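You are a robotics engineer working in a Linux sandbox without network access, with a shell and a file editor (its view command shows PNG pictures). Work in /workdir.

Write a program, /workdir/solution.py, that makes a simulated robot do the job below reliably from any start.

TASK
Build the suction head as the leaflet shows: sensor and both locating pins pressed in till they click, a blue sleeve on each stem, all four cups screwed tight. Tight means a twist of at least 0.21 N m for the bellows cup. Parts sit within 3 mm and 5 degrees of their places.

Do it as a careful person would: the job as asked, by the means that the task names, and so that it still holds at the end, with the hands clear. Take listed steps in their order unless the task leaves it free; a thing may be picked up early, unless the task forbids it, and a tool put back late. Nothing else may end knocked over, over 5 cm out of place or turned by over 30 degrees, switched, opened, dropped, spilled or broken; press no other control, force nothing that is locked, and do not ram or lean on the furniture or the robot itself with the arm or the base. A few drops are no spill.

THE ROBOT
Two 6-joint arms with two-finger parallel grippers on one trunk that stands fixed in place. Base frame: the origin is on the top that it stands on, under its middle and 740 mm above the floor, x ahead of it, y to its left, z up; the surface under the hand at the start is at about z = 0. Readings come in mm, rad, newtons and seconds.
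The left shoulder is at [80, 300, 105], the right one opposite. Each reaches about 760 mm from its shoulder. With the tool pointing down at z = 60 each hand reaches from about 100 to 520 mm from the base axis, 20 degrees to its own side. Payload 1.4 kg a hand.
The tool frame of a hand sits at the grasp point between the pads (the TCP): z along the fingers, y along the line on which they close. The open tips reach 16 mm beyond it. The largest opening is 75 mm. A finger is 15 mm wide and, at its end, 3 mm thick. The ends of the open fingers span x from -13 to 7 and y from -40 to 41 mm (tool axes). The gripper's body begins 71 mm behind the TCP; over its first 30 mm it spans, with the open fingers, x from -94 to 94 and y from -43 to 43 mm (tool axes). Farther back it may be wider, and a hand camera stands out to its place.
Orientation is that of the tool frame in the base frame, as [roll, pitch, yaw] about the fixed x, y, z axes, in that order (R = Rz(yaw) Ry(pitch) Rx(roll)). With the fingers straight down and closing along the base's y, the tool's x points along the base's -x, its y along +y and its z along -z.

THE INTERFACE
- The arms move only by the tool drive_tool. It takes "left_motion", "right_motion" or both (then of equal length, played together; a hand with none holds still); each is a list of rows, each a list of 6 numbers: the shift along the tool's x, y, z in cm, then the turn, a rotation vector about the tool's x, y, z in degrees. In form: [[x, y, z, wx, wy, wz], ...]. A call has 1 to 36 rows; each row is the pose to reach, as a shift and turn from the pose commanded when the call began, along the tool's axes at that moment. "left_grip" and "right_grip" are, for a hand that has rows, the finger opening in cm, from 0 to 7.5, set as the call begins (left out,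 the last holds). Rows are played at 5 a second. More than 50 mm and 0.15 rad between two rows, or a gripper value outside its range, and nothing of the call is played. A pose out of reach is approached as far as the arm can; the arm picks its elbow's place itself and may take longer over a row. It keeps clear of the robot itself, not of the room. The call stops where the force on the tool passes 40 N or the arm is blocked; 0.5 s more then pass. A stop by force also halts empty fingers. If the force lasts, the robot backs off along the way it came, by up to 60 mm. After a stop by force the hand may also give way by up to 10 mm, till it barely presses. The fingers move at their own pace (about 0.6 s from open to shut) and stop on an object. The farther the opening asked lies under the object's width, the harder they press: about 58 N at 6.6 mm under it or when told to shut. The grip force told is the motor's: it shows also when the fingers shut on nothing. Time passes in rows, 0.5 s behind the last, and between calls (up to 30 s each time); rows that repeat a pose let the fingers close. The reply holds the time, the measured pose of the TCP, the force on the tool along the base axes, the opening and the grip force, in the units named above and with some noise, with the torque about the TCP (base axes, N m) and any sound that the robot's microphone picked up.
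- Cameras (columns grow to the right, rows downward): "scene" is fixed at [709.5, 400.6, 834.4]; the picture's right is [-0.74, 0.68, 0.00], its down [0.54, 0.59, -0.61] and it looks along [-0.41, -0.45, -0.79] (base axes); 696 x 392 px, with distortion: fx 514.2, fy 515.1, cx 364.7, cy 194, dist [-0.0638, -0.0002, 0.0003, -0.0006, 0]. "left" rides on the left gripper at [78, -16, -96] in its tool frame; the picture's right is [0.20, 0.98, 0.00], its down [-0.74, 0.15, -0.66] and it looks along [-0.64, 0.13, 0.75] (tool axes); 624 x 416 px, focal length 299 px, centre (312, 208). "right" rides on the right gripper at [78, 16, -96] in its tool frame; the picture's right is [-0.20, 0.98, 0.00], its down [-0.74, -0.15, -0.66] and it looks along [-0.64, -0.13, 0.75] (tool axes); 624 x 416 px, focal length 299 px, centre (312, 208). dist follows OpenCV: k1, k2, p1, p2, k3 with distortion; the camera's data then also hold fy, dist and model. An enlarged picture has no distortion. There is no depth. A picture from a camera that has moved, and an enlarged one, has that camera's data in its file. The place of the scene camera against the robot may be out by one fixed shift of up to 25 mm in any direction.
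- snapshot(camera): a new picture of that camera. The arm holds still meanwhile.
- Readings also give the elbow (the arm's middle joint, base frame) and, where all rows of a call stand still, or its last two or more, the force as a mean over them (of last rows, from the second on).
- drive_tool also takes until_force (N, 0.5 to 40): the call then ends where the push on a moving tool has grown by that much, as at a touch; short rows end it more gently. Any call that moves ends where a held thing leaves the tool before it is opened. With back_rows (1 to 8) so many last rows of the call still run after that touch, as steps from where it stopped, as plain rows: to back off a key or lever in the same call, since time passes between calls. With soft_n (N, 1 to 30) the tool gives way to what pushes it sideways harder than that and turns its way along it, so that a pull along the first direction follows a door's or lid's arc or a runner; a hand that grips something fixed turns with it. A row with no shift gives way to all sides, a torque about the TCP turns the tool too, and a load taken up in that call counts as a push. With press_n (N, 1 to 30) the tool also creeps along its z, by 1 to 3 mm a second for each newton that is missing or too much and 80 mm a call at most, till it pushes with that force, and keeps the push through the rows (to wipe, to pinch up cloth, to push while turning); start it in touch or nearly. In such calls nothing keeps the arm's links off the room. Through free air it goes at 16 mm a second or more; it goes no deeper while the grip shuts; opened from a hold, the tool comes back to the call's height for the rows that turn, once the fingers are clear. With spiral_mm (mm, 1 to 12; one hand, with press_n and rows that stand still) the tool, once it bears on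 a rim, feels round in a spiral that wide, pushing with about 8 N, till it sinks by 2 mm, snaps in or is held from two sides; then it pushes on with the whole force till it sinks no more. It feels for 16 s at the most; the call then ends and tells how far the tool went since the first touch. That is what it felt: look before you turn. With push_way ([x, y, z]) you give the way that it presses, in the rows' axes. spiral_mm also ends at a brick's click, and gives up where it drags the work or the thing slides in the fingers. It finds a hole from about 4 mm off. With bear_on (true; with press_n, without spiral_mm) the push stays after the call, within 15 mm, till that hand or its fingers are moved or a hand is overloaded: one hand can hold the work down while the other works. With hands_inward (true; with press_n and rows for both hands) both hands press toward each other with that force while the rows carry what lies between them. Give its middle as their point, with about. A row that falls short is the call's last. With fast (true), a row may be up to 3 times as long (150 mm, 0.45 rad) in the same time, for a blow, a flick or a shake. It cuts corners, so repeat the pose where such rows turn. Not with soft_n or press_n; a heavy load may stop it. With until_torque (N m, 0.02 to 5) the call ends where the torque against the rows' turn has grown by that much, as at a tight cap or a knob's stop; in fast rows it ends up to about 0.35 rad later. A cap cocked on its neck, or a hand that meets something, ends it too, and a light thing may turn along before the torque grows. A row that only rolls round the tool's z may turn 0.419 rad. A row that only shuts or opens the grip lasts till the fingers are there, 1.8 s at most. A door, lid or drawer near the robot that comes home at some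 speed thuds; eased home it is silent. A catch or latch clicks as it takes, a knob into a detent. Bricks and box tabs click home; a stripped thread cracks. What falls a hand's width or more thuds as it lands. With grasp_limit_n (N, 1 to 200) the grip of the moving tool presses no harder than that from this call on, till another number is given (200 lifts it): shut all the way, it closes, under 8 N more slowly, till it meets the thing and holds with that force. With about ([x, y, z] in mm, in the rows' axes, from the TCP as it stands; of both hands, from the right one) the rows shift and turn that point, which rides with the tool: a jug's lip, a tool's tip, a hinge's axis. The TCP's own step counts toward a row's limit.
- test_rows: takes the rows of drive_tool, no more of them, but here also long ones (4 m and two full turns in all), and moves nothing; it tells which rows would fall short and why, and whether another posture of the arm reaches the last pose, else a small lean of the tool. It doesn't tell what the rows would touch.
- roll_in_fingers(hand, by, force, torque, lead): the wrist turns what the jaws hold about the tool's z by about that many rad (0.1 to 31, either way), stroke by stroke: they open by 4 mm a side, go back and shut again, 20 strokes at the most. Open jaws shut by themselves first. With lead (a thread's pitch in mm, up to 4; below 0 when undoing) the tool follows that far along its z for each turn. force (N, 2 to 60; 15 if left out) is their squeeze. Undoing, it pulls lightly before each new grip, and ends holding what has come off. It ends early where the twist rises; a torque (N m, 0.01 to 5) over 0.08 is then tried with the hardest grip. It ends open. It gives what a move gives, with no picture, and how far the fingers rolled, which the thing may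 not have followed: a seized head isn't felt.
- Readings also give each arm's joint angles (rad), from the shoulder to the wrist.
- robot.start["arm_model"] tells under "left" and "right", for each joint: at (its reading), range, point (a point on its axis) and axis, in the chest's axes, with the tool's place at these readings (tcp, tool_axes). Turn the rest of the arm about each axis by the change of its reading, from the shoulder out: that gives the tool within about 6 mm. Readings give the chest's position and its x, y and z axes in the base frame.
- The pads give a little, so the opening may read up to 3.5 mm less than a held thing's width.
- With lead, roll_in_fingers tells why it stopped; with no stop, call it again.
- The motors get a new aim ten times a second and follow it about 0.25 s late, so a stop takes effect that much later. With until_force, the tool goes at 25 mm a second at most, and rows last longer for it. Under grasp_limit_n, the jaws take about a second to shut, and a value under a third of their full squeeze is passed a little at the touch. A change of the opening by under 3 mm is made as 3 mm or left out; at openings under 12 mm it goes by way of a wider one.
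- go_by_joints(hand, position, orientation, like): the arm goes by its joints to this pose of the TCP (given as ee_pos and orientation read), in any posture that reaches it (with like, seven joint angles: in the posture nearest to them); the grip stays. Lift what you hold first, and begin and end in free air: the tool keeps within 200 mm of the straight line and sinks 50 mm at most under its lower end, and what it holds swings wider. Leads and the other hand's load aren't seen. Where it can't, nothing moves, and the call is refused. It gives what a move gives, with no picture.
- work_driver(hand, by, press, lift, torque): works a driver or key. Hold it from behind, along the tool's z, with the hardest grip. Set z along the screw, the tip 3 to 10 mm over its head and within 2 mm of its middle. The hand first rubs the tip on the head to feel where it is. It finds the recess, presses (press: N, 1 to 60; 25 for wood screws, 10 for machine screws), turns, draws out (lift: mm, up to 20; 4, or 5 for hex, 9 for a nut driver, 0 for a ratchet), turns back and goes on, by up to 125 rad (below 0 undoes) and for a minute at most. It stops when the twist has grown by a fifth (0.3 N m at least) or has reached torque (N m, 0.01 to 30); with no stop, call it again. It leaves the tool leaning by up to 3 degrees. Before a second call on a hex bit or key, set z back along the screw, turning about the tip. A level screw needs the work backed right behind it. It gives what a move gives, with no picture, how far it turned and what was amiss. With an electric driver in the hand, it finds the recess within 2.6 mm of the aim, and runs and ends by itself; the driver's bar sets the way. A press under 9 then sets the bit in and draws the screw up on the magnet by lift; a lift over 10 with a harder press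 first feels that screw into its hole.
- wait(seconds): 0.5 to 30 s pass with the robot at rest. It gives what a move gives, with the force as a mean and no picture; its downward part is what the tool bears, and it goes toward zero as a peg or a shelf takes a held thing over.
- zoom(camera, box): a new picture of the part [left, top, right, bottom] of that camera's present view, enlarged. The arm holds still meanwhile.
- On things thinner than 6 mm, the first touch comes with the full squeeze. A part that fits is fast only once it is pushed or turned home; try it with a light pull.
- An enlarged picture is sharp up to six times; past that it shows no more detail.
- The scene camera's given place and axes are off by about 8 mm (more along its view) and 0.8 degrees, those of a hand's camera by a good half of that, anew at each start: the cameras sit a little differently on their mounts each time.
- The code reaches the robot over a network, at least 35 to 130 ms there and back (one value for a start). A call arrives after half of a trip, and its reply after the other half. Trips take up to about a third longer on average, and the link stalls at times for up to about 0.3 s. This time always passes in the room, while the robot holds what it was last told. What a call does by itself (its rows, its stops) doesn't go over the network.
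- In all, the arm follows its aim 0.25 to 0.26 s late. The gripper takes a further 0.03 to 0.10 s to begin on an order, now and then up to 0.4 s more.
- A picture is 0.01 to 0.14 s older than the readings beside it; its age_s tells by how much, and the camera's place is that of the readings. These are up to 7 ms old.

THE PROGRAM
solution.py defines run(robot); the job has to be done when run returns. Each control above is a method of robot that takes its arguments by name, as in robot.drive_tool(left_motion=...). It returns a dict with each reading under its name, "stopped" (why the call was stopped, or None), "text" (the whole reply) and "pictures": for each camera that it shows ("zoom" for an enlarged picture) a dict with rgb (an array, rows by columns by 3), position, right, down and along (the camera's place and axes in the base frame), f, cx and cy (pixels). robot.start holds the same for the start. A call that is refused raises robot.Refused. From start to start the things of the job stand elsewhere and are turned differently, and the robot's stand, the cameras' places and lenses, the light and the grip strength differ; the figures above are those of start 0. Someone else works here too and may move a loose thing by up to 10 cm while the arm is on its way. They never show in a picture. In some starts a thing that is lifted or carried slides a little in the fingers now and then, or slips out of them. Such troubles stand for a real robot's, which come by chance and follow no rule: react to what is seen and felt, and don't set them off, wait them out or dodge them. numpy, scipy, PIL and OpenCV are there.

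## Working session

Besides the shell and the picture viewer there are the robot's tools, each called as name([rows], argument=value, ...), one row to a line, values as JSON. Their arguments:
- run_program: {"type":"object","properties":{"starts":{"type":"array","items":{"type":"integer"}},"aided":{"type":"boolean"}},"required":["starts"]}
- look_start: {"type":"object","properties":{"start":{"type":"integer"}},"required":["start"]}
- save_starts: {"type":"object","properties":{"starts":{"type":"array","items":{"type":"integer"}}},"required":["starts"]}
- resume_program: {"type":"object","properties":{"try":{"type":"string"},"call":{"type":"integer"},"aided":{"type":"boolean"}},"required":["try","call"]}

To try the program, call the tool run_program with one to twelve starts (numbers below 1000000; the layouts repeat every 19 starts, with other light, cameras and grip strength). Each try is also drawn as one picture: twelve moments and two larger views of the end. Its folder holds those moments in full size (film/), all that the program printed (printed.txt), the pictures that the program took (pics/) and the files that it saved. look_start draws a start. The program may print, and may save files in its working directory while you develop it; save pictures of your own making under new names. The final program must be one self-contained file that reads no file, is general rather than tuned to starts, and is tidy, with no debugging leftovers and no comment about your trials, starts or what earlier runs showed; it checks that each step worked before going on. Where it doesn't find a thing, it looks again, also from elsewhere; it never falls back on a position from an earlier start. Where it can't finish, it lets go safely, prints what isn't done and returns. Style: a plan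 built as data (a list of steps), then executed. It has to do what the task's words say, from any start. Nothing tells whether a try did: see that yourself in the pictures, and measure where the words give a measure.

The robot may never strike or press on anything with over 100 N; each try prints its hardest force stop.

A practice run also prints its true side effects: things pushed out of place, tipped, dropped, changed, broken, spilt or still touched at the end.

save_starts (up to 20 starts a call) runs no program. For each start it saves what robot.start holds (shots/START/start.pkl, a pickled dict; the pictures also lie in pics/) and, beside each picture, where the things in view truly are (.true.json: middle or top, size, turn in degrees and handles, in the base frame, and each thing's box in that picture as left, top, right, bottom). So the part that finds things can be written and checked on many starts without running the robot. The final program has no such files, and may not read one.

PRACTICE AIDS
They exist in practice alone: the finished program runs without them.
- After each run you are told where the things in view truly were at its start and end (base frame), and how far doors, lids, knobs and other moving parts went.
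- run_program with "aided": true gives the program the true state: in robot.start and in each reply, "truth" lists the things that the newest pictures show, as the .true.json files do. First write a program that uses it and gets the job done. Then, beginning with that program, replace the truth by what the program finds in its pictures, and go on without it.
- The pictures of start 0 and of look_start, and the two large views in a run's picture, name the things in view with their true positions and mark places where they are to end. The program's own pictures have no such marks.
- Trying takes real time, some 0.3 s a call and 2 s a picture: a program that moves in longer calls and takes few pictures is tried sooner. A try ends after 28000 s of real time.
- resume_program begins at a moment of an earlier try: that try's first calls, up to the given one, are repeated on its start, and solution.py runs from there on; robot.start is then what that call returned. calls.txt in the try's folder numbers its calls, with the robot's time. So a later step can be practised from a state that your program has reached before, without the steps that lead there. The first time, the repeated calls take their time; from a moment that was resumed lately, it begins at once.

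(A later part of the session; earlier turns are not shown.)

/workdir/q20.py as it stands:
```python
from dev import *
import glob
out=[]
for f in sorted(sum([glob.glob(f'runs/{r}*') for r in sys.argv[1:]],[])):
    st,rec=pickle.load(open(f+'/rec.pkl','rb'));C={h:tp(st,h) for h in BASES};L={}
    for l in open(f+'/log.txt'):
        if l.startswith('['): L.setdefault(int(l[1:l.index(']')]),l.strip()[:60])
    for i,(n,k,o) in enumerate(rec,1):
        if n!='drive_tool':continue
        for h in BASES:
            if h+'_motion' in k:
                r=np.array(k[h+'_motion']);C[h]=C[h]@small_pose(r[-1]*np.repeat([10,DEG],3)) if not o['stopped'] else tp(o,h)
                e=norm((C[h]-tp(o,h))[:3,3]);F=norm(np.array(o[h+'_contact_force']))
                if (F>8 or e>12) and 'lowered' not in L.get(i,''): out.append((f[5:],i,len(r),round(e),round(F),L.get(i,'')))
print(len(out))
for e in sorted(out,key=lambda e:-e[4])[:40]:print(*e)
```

```bash
cd /workdir && grep -vE "leaflet|  plate |  holder|poised|lookout" runs/034_start2/log.txt | sed -n 12,62p | cut -c1-200; python q20.py 034_start3 034_start2 | cut -c1-200 | head -20
```

```text
[47] SETBACK sensor (0, 0) dropped
[48] lost 0.00 [169.64  64.91  24.08] 
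[54]   part sensor [ 530.47 -275.11   10.04] 0.00 [-0.25 -0.23  0.41 -0.  ] 0.33 100 #17
[57]   part sensor [ 528.84 -273.25    8.58] 0.00 [0.65 0.09 0.07 0.  ] 0.27 78 #19
[60]   part sensor [ 530.24 -274.3     8.84] 0.00 [-0.31 -0.23 -0.04  0.  ] 0.20 58 #21
[63] recognised sensor [ 527. -256.   20.] [ 527. -277.   21.] [(0.38, 56, 245, 90), (0.38, 53, 293, 90), (0.37, 60, 41, 90)] #22
[64] recognised sensor [ 533. -280.   20.] [ 552. -294.   17.] [(0.64, 111, 136, 90), (0.63, 113, 315, 90), (0.54, 97, 315, 90)] #23
[65] recognised sensor [ 509. -274.   20.] [ 522. -284.   19.] [(0.45, 74, 53, 90), (0.44, 75, 138, 90), (0.42, 70, 118, 90)] #24
[68]   part sensor [ 551.59 -294.17   16.62] 1.57 [-2.66  1.05 -2.45  0.01] 0.64 193 #25
[69] sensor right [ 549. -293.   18.] lean -42 tip -90 slant 0 heading 316 cost 18.32
[72]   part sensor [ 548.93 -293.12   17.55] 1.57 [-2.81  1.65  0.52 -0.01] 0.73 148 #26
[78]   part sensor [ 546.12 -291.47   20.52] 1.57 [-1.87 -0.64  1.22 -0.  ] 0.62 105 #27
[83]   down [ 1.01 -0.62  1.77] [-0.2  0.4  0.7]
[84]   closed 22.30 [0.  0.  1.6]
[89]   grip [-0.7  -0.18 -1.93] [-0.33 -0.01] 0.65 153 | [-0.69 -0.25 -2.  ] [-0.52 -0.07] 0.66 #28
[89] ! slid [-0.69 -0.25 -2.  ] [-0.52 -0.07] 0.65 0.66 #29
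[89]   foot [-2.96 -0.45 28.35] [-0.32  1.32]
[93]   grip [ 0.02 -0.07  0.04] [-0.18 -0.05] 0.65 152 | [ 0.03 -0.11  0.04] [-0.3  -0.07] 0.66 #31
[93]   foot [ 0.31 -0.41  3.38] [ 0.42 -0.14]
[94]   lowered 5.00 1.00 [ 0.47 -1.96 -6.19] [0.75 0.55] [-0.6 -1.2  1.9] 
[95]   lowered 12 2 [ 1.08  0.02 -7.01] [ 0.67 -0.15] [-0.9 -1.4  4.4] 
[96]   lowered 12 6 [ 0.85 -0.36 -8.43] [ 0.73 -0.45] [-1.6 -2.3  9.2] 
[97]   lowered 12 10 [ 1.13 -0.92 -9.5 ] [ 0.62 -0.53] [-1.2 -0.9 13. ] 
[98]   lowered 12 15 [  0.59  -1.86 -10.73] [ 0.41 -0.32] [-1.1 -0.2 17.7] 
[99]   lowered 12 20 [ -1.66  -4.11 -14.51] [0.93 0.26] [-0.7 -0.5 20.2] 
[100]   lowered 12 25 [ -0.19  -4.86 -15.2 ] [0.18 0.91] [-0.1  0.9 18.7] 
[101]   lowered 12 30 [ -0.9   -6.42 -17.1 ] [-0.28  1.85] [ 2.   3.2 22.6] 
[102]   lowered 12 35 [ -0.78  -7.25 -18.01] [-1.25  2.63] [ 0.9  4.  26. ] 
[107]   on seat -12.00 [-0.06 -0.1  -2.25] 0.42 121 #34
[107]   on seat -12 [-0.06 -0.1  -2.25] 0.42 121 #35
[107]   on seat -8 [-0.07 -0.12 -2.37] 0.42 132
[107]   on seat -4 [-0.07 -0.12 -2.19] 0.42 132
[107]   on seat 0 [-0.07 -0.13 -1.56] 0.46 143
[110]   on seat -12.00 [-0.13 -0.15  0.07] 0.29 72 #37
[110]   on seat -12 [-0.13 -0.15  0.07] 0.29 72 #38
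[110]   on seat -8 [-0.06 -0.09 -1.63] 0.26 80
[110]   on seat -4 [-0.05 -0.04  0.83] 0.24 72
[110]   on seat 0 [-0.12 -0.   -2.4 ] 0.19 59
[113]   on seat -12.00 [-0.14 -0.02  1.37] 0.29 63 #40
[113]   on seat -12 [-0.14 -0.02  1.37] 0.29 63 #41
[113]   on seat -8 [ 0.15 -0.12 -0.71] 0.31 86
[113]   on seat -4 [-0.1  -0.04 -0.11] 0.32 88
[113]   on seat 0 [ 0.19 -0.12 -1.09] 0.35 115
[116]   on seat -12.00 [ 0.04 -0.17  0.69] 0.30 67 #43
[116]   on seat -12 [ 0.04 -0.17  0.69] 0.30 67 #44
[116]   on seat -8 [-0.04 -0.09 -2.24] 0.28 79
[116]   on seat -4 [ 0.23 -0.05 -1.6 ] 0.30 84
[116]   on seat 0 [ 0.03 -0.05  1.85] 0.30 93
[120]   on seat -12.00 [-0.11  0.09  1.29] 0.33 75 #46
[120]   on seat -12 [-0.11  0.09  1.29] 0.33 75 #47
[120]   on seat -8 [-0.05  0.17  0.6 ] 0.27 76
10
034_start2 214 9 20 20 [214] SETBACK sensor (0, 0) something holds the right hand b
034_start2 242 8 18 20 [242] SETBACK sensor (0, 0) something holds the right hand b
034_start2 172 8 18 19 [172] SETBACK sensor (0, 0) something holds the right hand b
034_start2 228 9 19 19 [228] SETBACK sensor (0, 0) something holds the right hand b
034_start2 270 9 18 19 [270] SETBACK sensor (0, 0) something holds the right hand b
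034_start2 200 9 19 18 [200] SETBACK sensor (0, 0) something holds the right hand b
034_start2 256 9 19 18 [256] SETBACK sensor (0, 0) something holds the right hand b
034_start2 186 8 19 17 [186] SETBACK sensor (0, 0) something holds the right hand b
034_start3 149 2 8 8 
034_start2 103 6 16 4 
```

```bash
cd /workdir && grep -E "\] (sensor|locating|!|SETB|checked|recog)" runs/034_start5/log.txt | sed -n 3,22p | cut -c1-170; echo;  grep -E "\] (sensor|locating|!|SETB|checked|recog)" runs/034_start3/log.txt | cut -c1-170;  echo;  grep -E "\] (sensor|locating|!|SETB|checked|recog)" runs/034_start0/log.txt | cut -c1-170
```

```text
[38] SETBACK sensor (0, 0) dropped
[55] recognised sensor [ 579. -325.   20.] [ 560. -324.   20.] [(0.34, 59, 302, 90), (0.32, 57, 122, 90), (0.26, 46, 235, 90)] #18
[58] recognised sensor [ 348. -187.   58.] [ 362. -176.   56.] [(0.25, 43, 252, 90), (0.23, 38, 72, 90), (0.23, 38, 221, 90)] #19
[59] recognised sensor [ 537. -169.    0.] [ 519. -187.    1.] [(0.4, 51, 75, 90), (0.37, 57, 320, 90), (0.36, 49, 261, 90)] #20
[60] recognised sensor [ 570. -310.   20.] [ 559. -298.   20.] [(0.22, 38, 336, 90), (0.2, 28, 102, 90), (0.2, 30, 160, 90)] #21
[62] recognised sensor [ 579. -325.   20.] [ 579. -305.   20.] [(0.32, 56, 122, 90), (0.27, 46, 302, 90), (0.26, 44, 287, 90)] #22
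[65] recognised sensor [ 531. -214.    0.] [ 524. -191.   -0.] [(0.63, 86, 257, 90), (0.48, 68, 76, 90), (0.39, 53, 317, 90)] #23
[69] recognised sensor [ 531. -214.    0.] [ 524. -191.   -0.] [(0.55, 75, 256, 90), (0.45, 64, 76, 90), (0.39, 56, 79, 90)] #24
[71] recognised sensor [ 48. -82.   0.] [  54. -101.    0.] [(0.41, 59, 0, 0), (0.4, 57, 160, 90), (0.38, 52, 342, 90)] #25
[72] recognised sensor [ 39. -58.   0.] [ 55. -54.  -0.] [(0.32, 57, 257, 90), (0.31, 44, 285, 90), (0.3, 44, 150, 90)] #26
[75] recognised sensor [ 351. -193.   58.] [ 364. -172.   58.] [(0.22, 31, 223, 90), (0.21, 30, 227, 90), (0.19, 33, 53, 90)] #27
[79] recognised sensor [ 552. -253.   20.] [ 529. -260.   19.] [(0.38, 63, 32, 90), (0.36, 50, 75, 90), (0.36, 58, 212, 90)] #28
[80] recognised sensor [ 528. -220.    0.] [ 525. -199.   -0.] [(0.48, 64, 256, 90), (0.38, 52, 80, 90), (0.36, 50, 80, 90)] #29
[84] SETBACK sensor (0, 0) no sensor is to be found within reach
[87] sensor right [ 525. -191.   -1.] lean -54 tip -90 slant 0 heading 437 cost 51.65
[99] ! set down [184.05  31.15   0.  ] heading 69 tip -90
[111] sensor right [184.  31.   0.] lean -54 tip -90 slant 0 heading 429 cost 50.56
[131] ! set down [184.05  31.15   0.  ] heading 69 tip -90
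[141] sensor right [184.  31.   0.] lean -54 tip -90 slant 0 heading 429 cost 50.56
[153] ! set down [184.05  31.15   0.  ] heading 69 tip -90

[21] sensor left [ 248. -108.    8.] lean 0 tip 0 slant 0 heading 43 cost 6.29
[27] ! other grasp 28 heading -65 slant 0 cost 9.55
[44] ! DROP sensor [306.  18. 114.] 0.00 
[44] SETBACK sensor (0, 0) dropped
[60] recognised sensor [291.  63.  58.] [298.  84.  58.] [(0.18, 30, 246, 90), (0.16, 27, 314, 90), (0.16, 27, 0, 0)] #20
[61] recognised sensor [289. -56.  20.] [300. -78.  19.] [(0.35, 47, 214, 90), (0.33, 46, 319, 90), (0.29, 44, 0, 0)] #21
[62] recognised sensor [360. -27.   0.] [375. -39.  -1.] [(0.55, 76, 146, 90), (0.52, 73, 326, 90), (0.27, 45, 224, 90)] #22
[66] sensor left [373. -40.  -1.] lean -70 tip -90 slant 0 heading 326 cost 55.58
[78] ! set down [357.34 237.1    0.  ] heading -48 tip -90
[89] sensor left [357. 237.   0.] lean -42 tip -90 slant 0 heading 312 cost 29.46
[101] ! set down [357.34 237.1    0.  ] heading 72 tip 0
[111] sensor left [357. 237.   0.] lean 0 tip 0 slant 0 heading 12 cost 1.37
[153] checked sensor 1.56
[154] locating pin left [293. -79.  11.] lean 0 tip 0 slant 0 heading 38 cost 3.36
[170] ! DROP locating pin [284.  48. 136.] 0.00 : snap
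[170] SETBACK locating pin (0, -42) dropped
[186] recognised locating pin [279.  87.  58.] [256.  76.  58.] [(0.47, 43, 113, 90), (0.41, 37, 116, 90), (0.36, 41, 0, 0)] #53
[187] recognised locating pin [280. -73.  20.] [289. -53.  20.] [(0.27, 27, 34, 90), (0.27, 25, 251, 90), (0.25, 25, 199, 90)] #54
[188] recognised locating pin [ 238. -103.   20.] [ 233. -122.   19.] [(0.36, 42, 214, 90), (0.26, 32, 34, 90), (0.25, 30, 66, 90)] #55
[192] locating pin left [262.  91.  58.] lean -47 tip -90 slant 0 heading 295 cost 54.87
[240] checked locating pin -2.16
[241] locating pin left [ 201. -140.   10.] lean -14 tip 0 slant 0 heading -180 cost 5.88
[290] checked locating pin -0.71

[25] recognised sensor [ 257. -137.    0.] [ 272. -154.    1.] [(0.43, 60, 221, 90), (0.39, 67, 270, 90), (0.34, 57, 76, 90)] #8
[26] recognised sensor [ 269. -158.    0.] [ 265. -142.    0.] [(0.41, 54, 164, 90), (0.4, 68, 91, 90), (0.36, 58, 253, 90)] #9
[27] recognised sensor [ 266. -182.    0.] [ 262. -176.   -0.] [(0.38, 52, 214, 90), (0.37, 52, 254, 90), (0.35, 46, 34, 90)] #10
[29] recognised sensor [365. -59.  58.] [378. -39.  58.] [(0.2, 35, 58, 90), (0.19, 32, 145, 90), (0.18, 32, 65, 90)] #11
[30] recognised sensor [ 281. -173.    0.] [ 263. -182.    0.] [(0.28, 39, 163, 90), (0.28, 38, 343, 90), (0.27, 38, 73, 90)] #12
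[31] recognised sensor [ 269. -194.    0.] [ 267. -187.   -0.] [(0.29, 42, 54, 90), (0.29, 39, 5, 90), (0.28, 39, 162, 90)] #13
[34] recognised sensor [368. -38.  58.] [359. -51.  58.] [(0.19, 26, 265, 90), (0.16, 21, 180, 90), (0.15, 21, 0, 90)] #14
[35] recognised sensor [ 362. -107.   58.] [ 373. -125.   60.] [(0.35, 59, 180, 90), (0.32, 56, 0, 90), (0.26, 38, 91, 90)] #15
[36] recognised sensor [ 338. -110.   58.] [ 360. -124.   59.] [(0.33, 57, 1, 90), (0.32, 50, 180, 90), (0.24, 40, 198, 90)] #16
[38] recognised sensor [ 248. -188.    0.] [ 268. -172.   -0.] [(0.37, 64, 1, 90), (0.36, 51, 0, 0), (0.36, 63, 167, 90)] #17
[39] recognised sensor [ 140. -107.    0.] [ 140. -125.    0.] [(0.37, 68, 254, 90), (0.37, 65, 74, 90), (0.35, 60, 117, 90)] #18
[40] recognised sensor [ 170. -191.    0.] [ 186. -169.    0.] [(0.39, 70, 46, 90), (0.39, 69, 46, 90), (0.39, 72, 226, 90)] #19
[43] sensor right [ 207. -145.    7.] lean 0 tip 0 slant 0 heading 70 cost 2.33
[57] ! DROP sensor [ 208. -145.   64.] 0.00 
[57] SETBACK sensor (0, 0) dropped
[65] sensor right [ 209. -146.    6.] lean 0 tip 0 slant 0 heading 166 cost 2.66
[103] checked sensor -1.83
[104] locating pin right [ 154. -129.    7.] lean 0 tip 0 slant 0 heading 61 cost 2.70
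[119] ! DROP locating pin [266. -66. 107.] 0.00 : snap
[119] SETBACK locating pin (0, -42) dropped
[137] recognised locating pin [242. -29.   0.] [243.  -7.  -1.] [(0.74, 85, 87, 90), (0.4, 49, 76, 90), (0.37, 47, 11, 90)] #52
[138] recognised locating pin [ 201. -140.   20.] [ 223. -161.   20.] [(0.4, 42, 163, 90), (0.38, 48, 312, 90), (0.34, 42, 343, 90)] #53
[139] recognised locating pin [245.  -5.   0.] [243.  -7.  -1.] [(0.81, 93, 87, 90), (0.45, 55, 76, 90), (0.38, 45, 101, 90)] #54
[143] locating pin right [ 260. -162.    8.] lean 0 tip 0 slant 0 heading -37 cost 2.86
[182] checked locating pin 0.81
[183] locating pin right [243.  -7.  -0.] lean 76 tip 90 slant 0 heading 87 cost 19.98
[227] checked locating pin -0.20
```

```bash
cd /workdir && ls && wc -l src/*.py && cat build.py && cat dv.py && cat devtail.py
```

```text
build.py
cal.py
cal2.py
cal3.py
calls.py
dev.py
devtail.py
dv.py
dv2.py
dv3.py
dv4.py
dv5.py
e.py
e1.py
e2.py
e3.py
e4.py
e5.py
ed.py
f1.py
f2.py
f3.py
f4.py
f5.py
f6.py
f7.py
f8.py
fr.py
fr2.py
g1.py
k1.py
kin0.py
l1.py
lint.py
maps.py
mont.py
o1.txt
o2.txt
p1.py
p2.py
p3.py
p4.py
pics
q1.py
q10.py
q11.py
q12.py
q13.py
q14.py
q15.py
q16.py
q17.py
q18.py
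q19.py
q2.py
q20.py
q21.py
q3.py
q4.py
q5.py
q6.py
q7.py
q8.py
q9.py
r1.py
r2.py
replay.py
runs
shots
show.py
solution.py
src
src_018
src_019
src_020
src_021
src_024
src_033
start0
t1.py
t2.py
t3.py
t4.py
t5.py
t6.py
t7.py
t8.py
u1.py
u2.py
u3.pkl
u3.py
u4.py
u5.py
u6.py
v
vis0.py
w1.py
x1.py
xlib.py
    91 src/a_base.py
   113 src/b_shapes.py
    85 src/c_things.py
   205 src/d_vision.py
   183 src/e_reach.py
   383 src/f_bench.py
   249 src/g_arm.py
   440 src/h_work.py
   349 src/i_job.py
   301 src/j_fit.py
    40 src/k_run.py
  2439 total
import glob,sys
src=''.join(open(f).read() for f in sorted(glob.glob('/workdir/src/*.py')))
if sys.argv[1:]==['final']: src=''.join(l for l in src.splitlines(True) if '#DEV' not in l)
else: src+=open('/workdir/devtail.py').read()+''.join(open(f).read() for f in sys.argv[1:])
open('/workdir/solution.py','w').write(src)
run=spied(run)
QUIET[0]=True

import time,pickle,traceback
np.set_printoptions(precision=2, suppress=True, linewidth=200)
DUMP={};LOG=[];SHOWN=[0];QUIET=[False];CALLS=[0]
def log(*a,show=None):
    s=' '.join(f'{x:.2f}' if isinstance(x,(float,np.floating)) else str(x) for x in a)
    if show is not None:
        views,shape,fit=show;SHOWN[0]+=1;s+=f' #{SHOWN[0]}';ims=[]
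        for v in views:
            im=cv2.resize((255*(v.rgb/255.)**.7).astype(np.uint8),None,fx=1.5,fy=1.5,interpolation=cv2.INTER_CUBIC)
            P,T=shape.edges(inverse(fit.place)[:3,3]);px,n,ok=v.outline(fit.place,P,T)
            for u,k in zip((px+.5)*1.5-.5,ok):
                if abs(u).max()<5000: cv2.circle(im,(int(u[0]*16),int(u[1]*16)),8,(0,255,0) if k else (255,0,0),-1,cv2.LINE_AA,4)
            ims.append(im)
        cv2.imwrite(f'f{SHOWN[0]:03}.jpg',np.hstack(ims)[...,::-1],[1,85])
    LOG.append(f'[{CALLS[0]}] '+s)
    if not QUIET[0] or s.startswith(('SETBACK','lost','!')): print(s[:150])
class Spy:
    def __init__(s,r): s.r=r;s.start=r.start;s.Refused=r.Refused;s.rec=[]
    def __getattr__(s,n):
        def f(**k):
            CALLS[0]+=1;o=getattr(s.r,n)(**k);s.rec.append((n,k,o));return o
        return f
def spied(main):
    def run(robot):
        spy=Spy(robot);t0=time.process_time()
        try: main(spy)
        except Exception: print(traceback.format_exc()[-900:]);LOG.append(traceback.format_exc())
        print('cpu',round(time.process_time()-t0),'calls',CALLS[0])
        open('log.txt','w').write('\n'.join(LOG));pickle.dump((robot.start,spy.rec),open('rec.pkl','wb'));pickle.dump(DUMP,open('dump.pkl','wb'))
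    return run
```

```bash
cd /workdir && cat src/i_job.py
```

```text
# ---------------------------------------------------------------- taking parts and setting them down

@dataclass
class Grasp:
    """A way to hold a part where it rests: its pose in the tool's frame, and how it is turned on the bench.

    With a slant, the hand comes in from so far ahead and draws the part out that way.
    """
    arm: Arm
    part: Part
    grip: np.ndarray
    heading: float
    tip: float
    slant: float = 0.0
    opening: float = 0.0
    cost: float = 0.0

    def place(self):
        heading = self.part.heading + np.pi * (self.tip < 0) if self.part.lying else self.heading
        return self.part.kind.resting(self.part.spot, heading, self.tip)

    def aside(self):
        return self.slant * turn("z", self.heading)[:, 0]

    def tool(self, height=0.0):
        """The tool's pose at a height on its way to the part."""
        return shifted(self.place() @ inverse(self.grip), way_up(height, self.aside()))

    def clear(self):
        """How far the hand has to rise for its fingertips to be over the part."""
        return self.part.top + 6 - apply(self.tool(), (0, 0, Fingers.TIP))[2]

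    def path(self):
        """Postures from the grasp up to the one over it from which the part is measured; or None."""
        clear = self.clear()
        over = max(FLOOR + 14 + Fingers.TIP - self.tool()[2, 3], clear + 3)
        return self.arm.column(self.tool(), (0, clear / 2, clear, (clear + over) / 2, over), clear - 2, self.aside())

    def lifts_freely(self, obstacles):
        """Whether the part gets no nearer to anything on its way up than it is where it rests."""
        shape = self.part.kind.shape
        axis = apply(self.place(), np.linspace(0.6 * shape.radius, shape.height - 0.6 * shape.radius, 3)[:, None] * UP)
        ways = np.array([way_up(height, self.aside()) for height in range(0, 72, 4)])
        gaps = obstacles.distance(axis + ways[:, None], 40.0).min(1) - shape.radius
        return gaps.min() > min(gaps[0] - 0.5, 2)


def lean_of(grip):
    return np.arctan2(grip[2, 0], -grip[2, 2])


def tips_to_stand(kind, grip):
    """The angles by which a part held thus may be tipped when it is let go to stand on the table.

    A sleeve or a cup that is let go a little tipped falls into place.
    """
    balls, tips = hand_balls("left", kind.width + PLAY), [0, 10, -10, 18, -18] if kind in (SLEEVES, CUPS) else [0]
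    heights = [apply(kind.resting(np.zeros(3), 0, tip * DEG) @ inverse(grip), balls[:, :3])[:, 2] for tip in tips]
    return [tip * DEG for tip, height in zip(tips, heights) if (height - balls[:, 3]).min() > 1.5]


def strain(gap, posture):
    """How awkward a posture is that keeps this gap."""
    return 12 / max(gap, 0.5) + 10 * max(0.15 - leeway(posture), 0) + 0.15 * abs(posture[5])


def headings_at(arm, position, step):
    """Headings of the hand at a position, in the order in which a screw is turned in."""
    return bearing(position - BASES[arm.hand]) - np.arange(-132, 133, step) * DEG


def attitudes(arm, part, step):
    """The headings from which a part may be taken, each with the angle by which it is tipped that way."""
    if part.lying:
        return [(part.heading, part.tip), (part.heading + np.pi, -part.tip)]
    return [(heading, part.tip) for heading in headings_at(arm, part.spot, step)]


def rated(grasp, obstacles):
    """The grasp with the opening that suits it and its cost, or None if there is no room for it."""
    arm, part, path = grasp.arm, grasp.part, grasp.path()
    for play in (14, 8) if path is not None else ():
        gap = obstacles.clearance(arm, np.array(path), arm.carried(part.kind.width + play)).min()
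        if gap > 1.5 and grasp.lifts_freely(obstacles):
            blind = [not is_in_sight(arm, posture, part.middle, obstacles) for posture in (path[2], path[-1])]
            grasp.cost = strain(gap, path[0]) + 6 / play + 4 * blind[0] + 12 * blind[1] + 0.07 * abs(grasp.slant)
            grasp.opening = part.kind.width + play
            return grasp
    return None


class Handling(Cell):
    """Choosing parts, taking them and setting them down."""

    def seat_path(self, arm, step, grip, heading):
        """Postures with a part held thus at home, over its seat, and well clear of it; or None."""
        kind = step.kind
        tool = pose(apply(self.bench.plate, (*step.seat, kind.home)), turn("z", heading)) @ inverse(grip)
        rise = kind.mouth - kind.home + HOVER + 6
        return arm.column(tool, (0, rise, rise + 22), straight=rise)

    def seat_strains(self, arm, step, grip, headings):
        """How awkward it is at each heading to fit a part held thus; infinite where it can't be done."""
        kind, obstacles = step.kind, self.obstacles(arm, step.seat)
        foot = apply(self.bench.plate, (*step.seat, kind.mouth + HOVER + 3))
        balls, strains = arm.carried(kind.width + PLAY), []
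        for heading in headings:
            path = self.seat_path(arm, step, grip, heading)
            gap = -1 if path is None else obstacles.clearance(arm, np.array(path), balls[balls[:, 3] > 2.5]).min()
            blind = gap > 3 and not is_in_sight(arm, path[1], foot, obstacles)
            strains.append(strain(gap, path[1]) + 2 * blind if gap > 3 else np.inf)
        return np.array(strains)

    def best_heading(self, arm, step, grip, least_steps=0):
        """The cost of fitting a part held thus, the heading to do it at, and how far the hand can turn from it."""
        headings = headings_at(arm, apply(self.bench.plate, (*step.seat, 0)), 8)
        strains = self.seat_strains(arm, step, grip, headings)
        if step.kind is not CUPS:
            return strains.min(), headings[strains.argmin()], 0.0
        spans = [(first, last) for first, last in itertools.product(range(len(headings)), repeat=2)
                 if least_steps <= last - first <= 18]
        costs = [strains[first:last + 1].max() + 30 / max(last - first, 3) for first, last in spans]
        first, last = spans[int(np.argmin(costs))]
        return min(costs), headings[first], headings[first] - headings[last]

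    def fitting_costs(self, step):
        """A function that gives the cost of fitting the step's part with an arm and a lean."""
        @functools.lru_cache(None)
        def cost(arm, lean):
            grip = grip_for(step.kind, lean)
            regrips = 1 if tips_to_stand(step.kind, grip) else 2
            fitting = min(self.best_heading(arm, step, grip)[0], regrips * REGRIP_COST)
            return fitting + 10 * abs(wrapped(lean)) + 4 * (not arm.sightings)

        return cost

    def choices(self, parts, arms, fitting, thorough=False):
        """Grasps on the parts, the best first; they may call for setting the part down.

        A thorough choice has more headings and slanted ways, and leaves out no costly ones.
        """
        options = []
        for arm, part in itertools.product(arms, parts):
            if norm((part.spot - BASES[arm.hand])[:2]) > 720 or arm in part.barred:
                continue
            obstacles = self.obstacles(arm, part)
            slants = (0, 18, -18, 36, -36) if thorough and part.slot is None else (0,)
            for lean, (heading, tip) in itertools.product(LEANS, attitudes(arm, part, 6 if thorough else 12)):
                least = fitting(arm, lean + tip) + sum(3 + 5 * (np.cos(heading - other) > 0.9) for other in part.tried)
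                if thorough or least < min((option.cost for option in options), default=np.inf):
                    grip = grip_for(part.kind, lean + tip)
                    for grasp in filter(None, (rated(Grasp(arm, part, grip, heading, tip, s), obstacles) for s in slants)):
                        grasp.cost += least
                        options.append(grasp)
                        if grasp.cost < least + 3:
                            break
        return sorted(options, key=lambda grasp: grasp.cost)

    def choose(self, step):
        """The best grasp for the step, or None. A part that lies on the plate comes first."""
        parts, fitting = self.bench.parts_of(step.kind), self.fitting_costs(step)
        for group in ([part for part in parts if part.spot[2] > 30], parts):
            options = self.choices(group, self.arms, fitting)
            if not options or options[0].cost > 13:
                options = self.choices(group, self.arms, fitting, thorough=True)
            if options:
                return options[0]
        return None

    def choose_after_search(self, step):
        """Like choose, after a closer look at the parts whose places are in doubt and a search for lacking ones."""
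        for part in self.bench.parts_of(step.kind):
            if part.doubt > 2 and part in self.bench.parts:
                self.confirm(part)
        grasp = self.choose(step)
        while grasp is None and self.find_another(step.kind, self.bench.plate[:3, 3]):
            grasp = self.choose(step)
        return grasp

    def fetch(self, step):
        """The arm that holds a part for the step in a way that lets it be fitted."""
        for _ in range(4):
            if not (self.busy and self.busy.held):
                self.survey_from_above()
                grasp = self.choose(step) or self.choose_after_search(step)
                if grasp is None:
                    self.bench.forget_doubtful()
                    raise Setback(f"no {step.kind.name} is to be found within reach")
                self.take(self.approach(step, grasp))
            if self.best_heading(self.busy, step, self.busy.grip)[0] < np.inf:
                return self.busy
            self.set_down(self.busy, step)
        raise Setback(f"the {step.kind.name} cannot be held so as to fit it")

    def approach(self, step, grasp):
        """Measures the part from above; returns this grasp, or a better one for the part as it then is known."""
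        arm, part, name = grasp.arm, grasp.part, grasp.part.kind.name
        log(name, arm.hand, part.spot.round(), 'lean', round(lean_of(grasp.grip) / DEG), 'tip', round(grasp.tip / DEG), 'slant', grasp.slant, 'heading', round(grasp.heading / DEG), 'cost', grasp.cost)  #DEV
        part.tried += (grasp.heading,)
        try:
            self.calibrate(arm)
        except Setback:
            part.barred += (arm,)
            raise
        self.go(arm, self.free_path(grasp)[-1], grasp.opening)
        if not self.sight_part(arm, part) and not (part in self.bench.parts and self.sight_part(arm, part)):
            if not (part in self.bench.parts and self.confirm(part)):
                self.find_another(part.kind, part.spot)
            raise Setback(f"the {name} is not as it was")
        if self.is_feasible(grasp):
            return grasp
        for grasp in filter(self.is_feasible, self.choices([part], [arm], self.fitting_costs(step), True)[:150]):
            log('! other grasp', round(lean_of(grasp.grip) / DEG), 'heading', round(grasp.heading / DEG), 'slant', grasp.slant, 'cost', grasp.cost)  #DEV
            self.go(arm, grasp.path()[-1], grasp.opening)
            return grasp
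        part.barred += (arm,)
        raise Setback(f"the {arm.hand} hand cannot get at the {name}")

    def is_free(self, grasp):
        arm, path = grasp.arm, grasp.path()
        obstacles = self.obstacles(arm, grasp.part)
        return (path is not None and grasp.lifts_freely(obstacles)
                and obstacles.clearance(arm, np.array(path), arm.carried(grasp.opening)).min() > 0.5)

    def is_feasible(self, grasp):
        """Whether the grasp's path is free, also of the robot's body if the hand is a little off."""
        if not self.is_free(grasp):
            return False
        arm = grasp.arm
        near = [arm.posture_for(shifted(grasp.tool(), 4 * turn("z", k * np.pi / 2)[:, 0] - 3 * UP)) for k in range(4)]
        return arm.is_let_through(grasp.path()[::-1] + [posture for posture in near if posture is not None])

    def free_path(self, grasp):
        """The grasp's path, if it is still free as the bench is known now."""
        if not self.is_free(grasp):
            raise Setback(f"the way to the {grasp.part.kind.name}'s place is not free")
        return grasp.path()

    def poise(self, grasp):
        """Corrects the hand's place until the open fingers stand just over the part."""
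        arm, part = grasp.arm, grasp.part
        arm.follow(self.free_path(grasp)[:1:-1], step=8)
        for attempt in range(5):
            self.free_path(grasp)
            arm.ease_onto(grasp.tool(grasp.clear() - 2))
            if is_in_sight(arm, arm.posture, part.middle, self.obstacles(arm, part)) and not self.sight_part(arm, part):
                raise Setback(f"the {part.kind.name} is no longer under the fingers")
            log('  poised', (arm.tool - grasp.tool(grasp.clear() - 2))[:3, 3])  #DEV
            if norm((grasp.tool(grasp.clear() - 2) - arm.tool)[:2, 3]) < 1.5 + 0.4 * attempt:
                return
        raise Setback(f"the hand does not come to rest over the {part.kind.name}")

    def take(self, grasp):
        """Comes down round the part, grips it and lifts it."""
        arm, part, name = grasp.arm, grasp.part, grasp.part.kind.name
        self.poise(grasp)
        path = self.free_path(grasp)
        try:
            arm.follow([arm.reach(grasp.tool(height)) for height in np.linspace(grasp.clear() - 6, 0, 7)], step=6)
            log('  down', (arm.tool - grasp.tool())[:3, 3], arm.force)  #DEV
            if 4.5 < (arm.tool - grasp.tool())[2, 3] < 12:
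                arm.follow(path[:1], step=3, push=0.5 * (path[0] - arm.posture))
                log('  down', (arm.tool - grasp.tool())[:3, 3], arm.force)  #DEV
            if (arm.tool - grasp.tool())[2, 3] > 6.5:
                raise Setback(f"the fingers do not get down round the {name}")
            arm.set_fingers(0)
            log('  closed', arm.width, arm.force)  #DEV
            if not arm.holds(part.kind):
                arm.set_fingers(grasp.opening)
                raise Setback(f"the fingers did not close on the {name}")
            grip = inverse(arm.tool) @ grasp.place()
            arm.held, arm.grip = part, shifted(grip, (0, -apply(grip, UP * part.kind.hold)[1], 0))
            arm.taken_with = arm.grip
            self.bench.parts.remove(part)
            self.bench.ground.append(part.spot[:2])
        finally:
            if grasp.slant:
                arm.follow(path[1:-1], step=8)
        self.rise(arm)

    def free_spots(self, arm):
        """Places on the table with room round them, those in easy reach of both this arm and the plate first."""
        bench = self.bench
        fitter = min(BASES.values(), key=lambda base: norm(bench.plate[:3, 3] - base))
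        table = cv2.convexHull(np.float32(bench.ground + [bench.plate[:2, 3]] + [p.spot[:2] for p in bench.parts]))
        spots = apply(bench.plate, patch(360, 210, -PLATE_TOP, 40))
        room = self.obstacles(arm).distance(spots + 25 * UP, 110.0)
        inside = np.array([cv2.pointPolygonTest(table, tuple(spot[:2]), True) for spot in spots])
        cost = np.abs(norm(spots - fitter) - 370) + 0.3 * norm(spots - BASES[arm.hand]) - 2 * room
        return [spots[k] for k in cost.argsort() if room[k] > 45 and inside[k] > 0]

    def ways_to_set_down(self, arm):
        """Gives grasps that set the held part on the table, upright if it can be, the easiest of each spot first."""
        kind, lean, obstacles = arm.held.kind, lean_of(arm.grip), self.obstacles(arm)
        flat = [np.sign(lean) * tip * DEG for tip in (90, 74) if abs(lean) > 40 * DEG]
        for tip, spot in itertools.product(tips_to_stand(kind, arm.grip) + flat, self.free_spots(arm)[:24]):
            options, lying = [], tip in flat
            for heading in headings_at(arm, spot, 12):
                part = Part(kind, spot, 4.0, heading + np.pi * (tip < 0), lying * np.pi / 2)
                options.append(rated(Grasp(arm, part, arm.grip, heading, tip), obstacles))
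            yield from sorted(filter(None, options), key=lambda grasp: grasp.cost)[:None if lying else 1]

    def way_to_set_down(self, arm, step):
        """The first way after which the part can be taken with a better grip for the step, or else the best."""
        fitting, ways = self.fitting_costs(step), []
        wanted = max(fitting(arm, lean_of(arm.grip)) - 8, REGRIP_COST)
        for grasp in itertools.islice(self.ways_to_set_down(arm), 150):
            again = self.choices([grasp.part], self.arms, fitting)
            ways.append((again[0].cost if again else np.inf, grasp))
            if ways[-1][0] < wanted:
                break
        if not ways:
            raise Setback(f"there is no place to set the {step.kind.name} down")
        return min(ways, key=lambda way: way[0])[1]

    def set_down(self, arm, step):
        """Sets the held part on the table, so that it can be taken anew for the step."""
        grasp = self.way_to_set_down(arm, step)
        log('! set down', grasp.part.spot, 'heading', round(grasp.heading / DEG), 'tip', round(grasp.tip / DEG))  #DEV
        self.go(arm, grasp.path()[-1])
        views = self.hand_views(arm, apply(arm.tool @ arm.grip, arm.held.kind.shape.hull()))
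        self.survey_by_hand(arm, views[0])
        self.sight_grip(arm, views)
        grasp.grip = arm.grip
        self.free_path(grasp)
        arm.ease_onto(grasp.tool(8))
        self.lower(arm, pose(grasp.place()[:3, 3]), 0.5, force=2.5)
        self.let_go(arm, grasp.part.kind)
        self.bench.parts.append(grasp.part)
        self.rise(arm)

    def depth(self, arm, mouth):
        """How far the foot of the held part is under a pose."""
        return -(inverse(mouth) @ arm.tool @ arm.grip)[2, 3]

    def lower(self, arm, mouth, depth, force=0.0, aside=np.zeros(3)):
        """Leads the part's foot so deep under the pose and so far aside, and bears on it with a force."""
        down = -mouth[:3, 2]
        way = down * (depth - self.depth(arm, mouth)) + aside
        path = [arm.reach(shifted(arm.tool, way * share)) for share in np.linspace(0, 1, 2 + int(norm(way) / 6))[1:]]
        arm.follow(path, step=3, push=arm.lead_for(arm.grip[:3, 3], down * force + 1.5 * unit(aside)))
        log('  lowered', depth, force, (inverse(mouth) @ arm.tool @ arm.grip)[:3, 3], (inverse(mouth) @ arm.tool @ arm.grip)[:2, 2] / DEG, arm.force, arm.heard)  #DEV

    def let_go(self, arm, kind):
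        arm.relax()
        arm.set_fingers(kind.width + PLAY)
        arm.held = None
```

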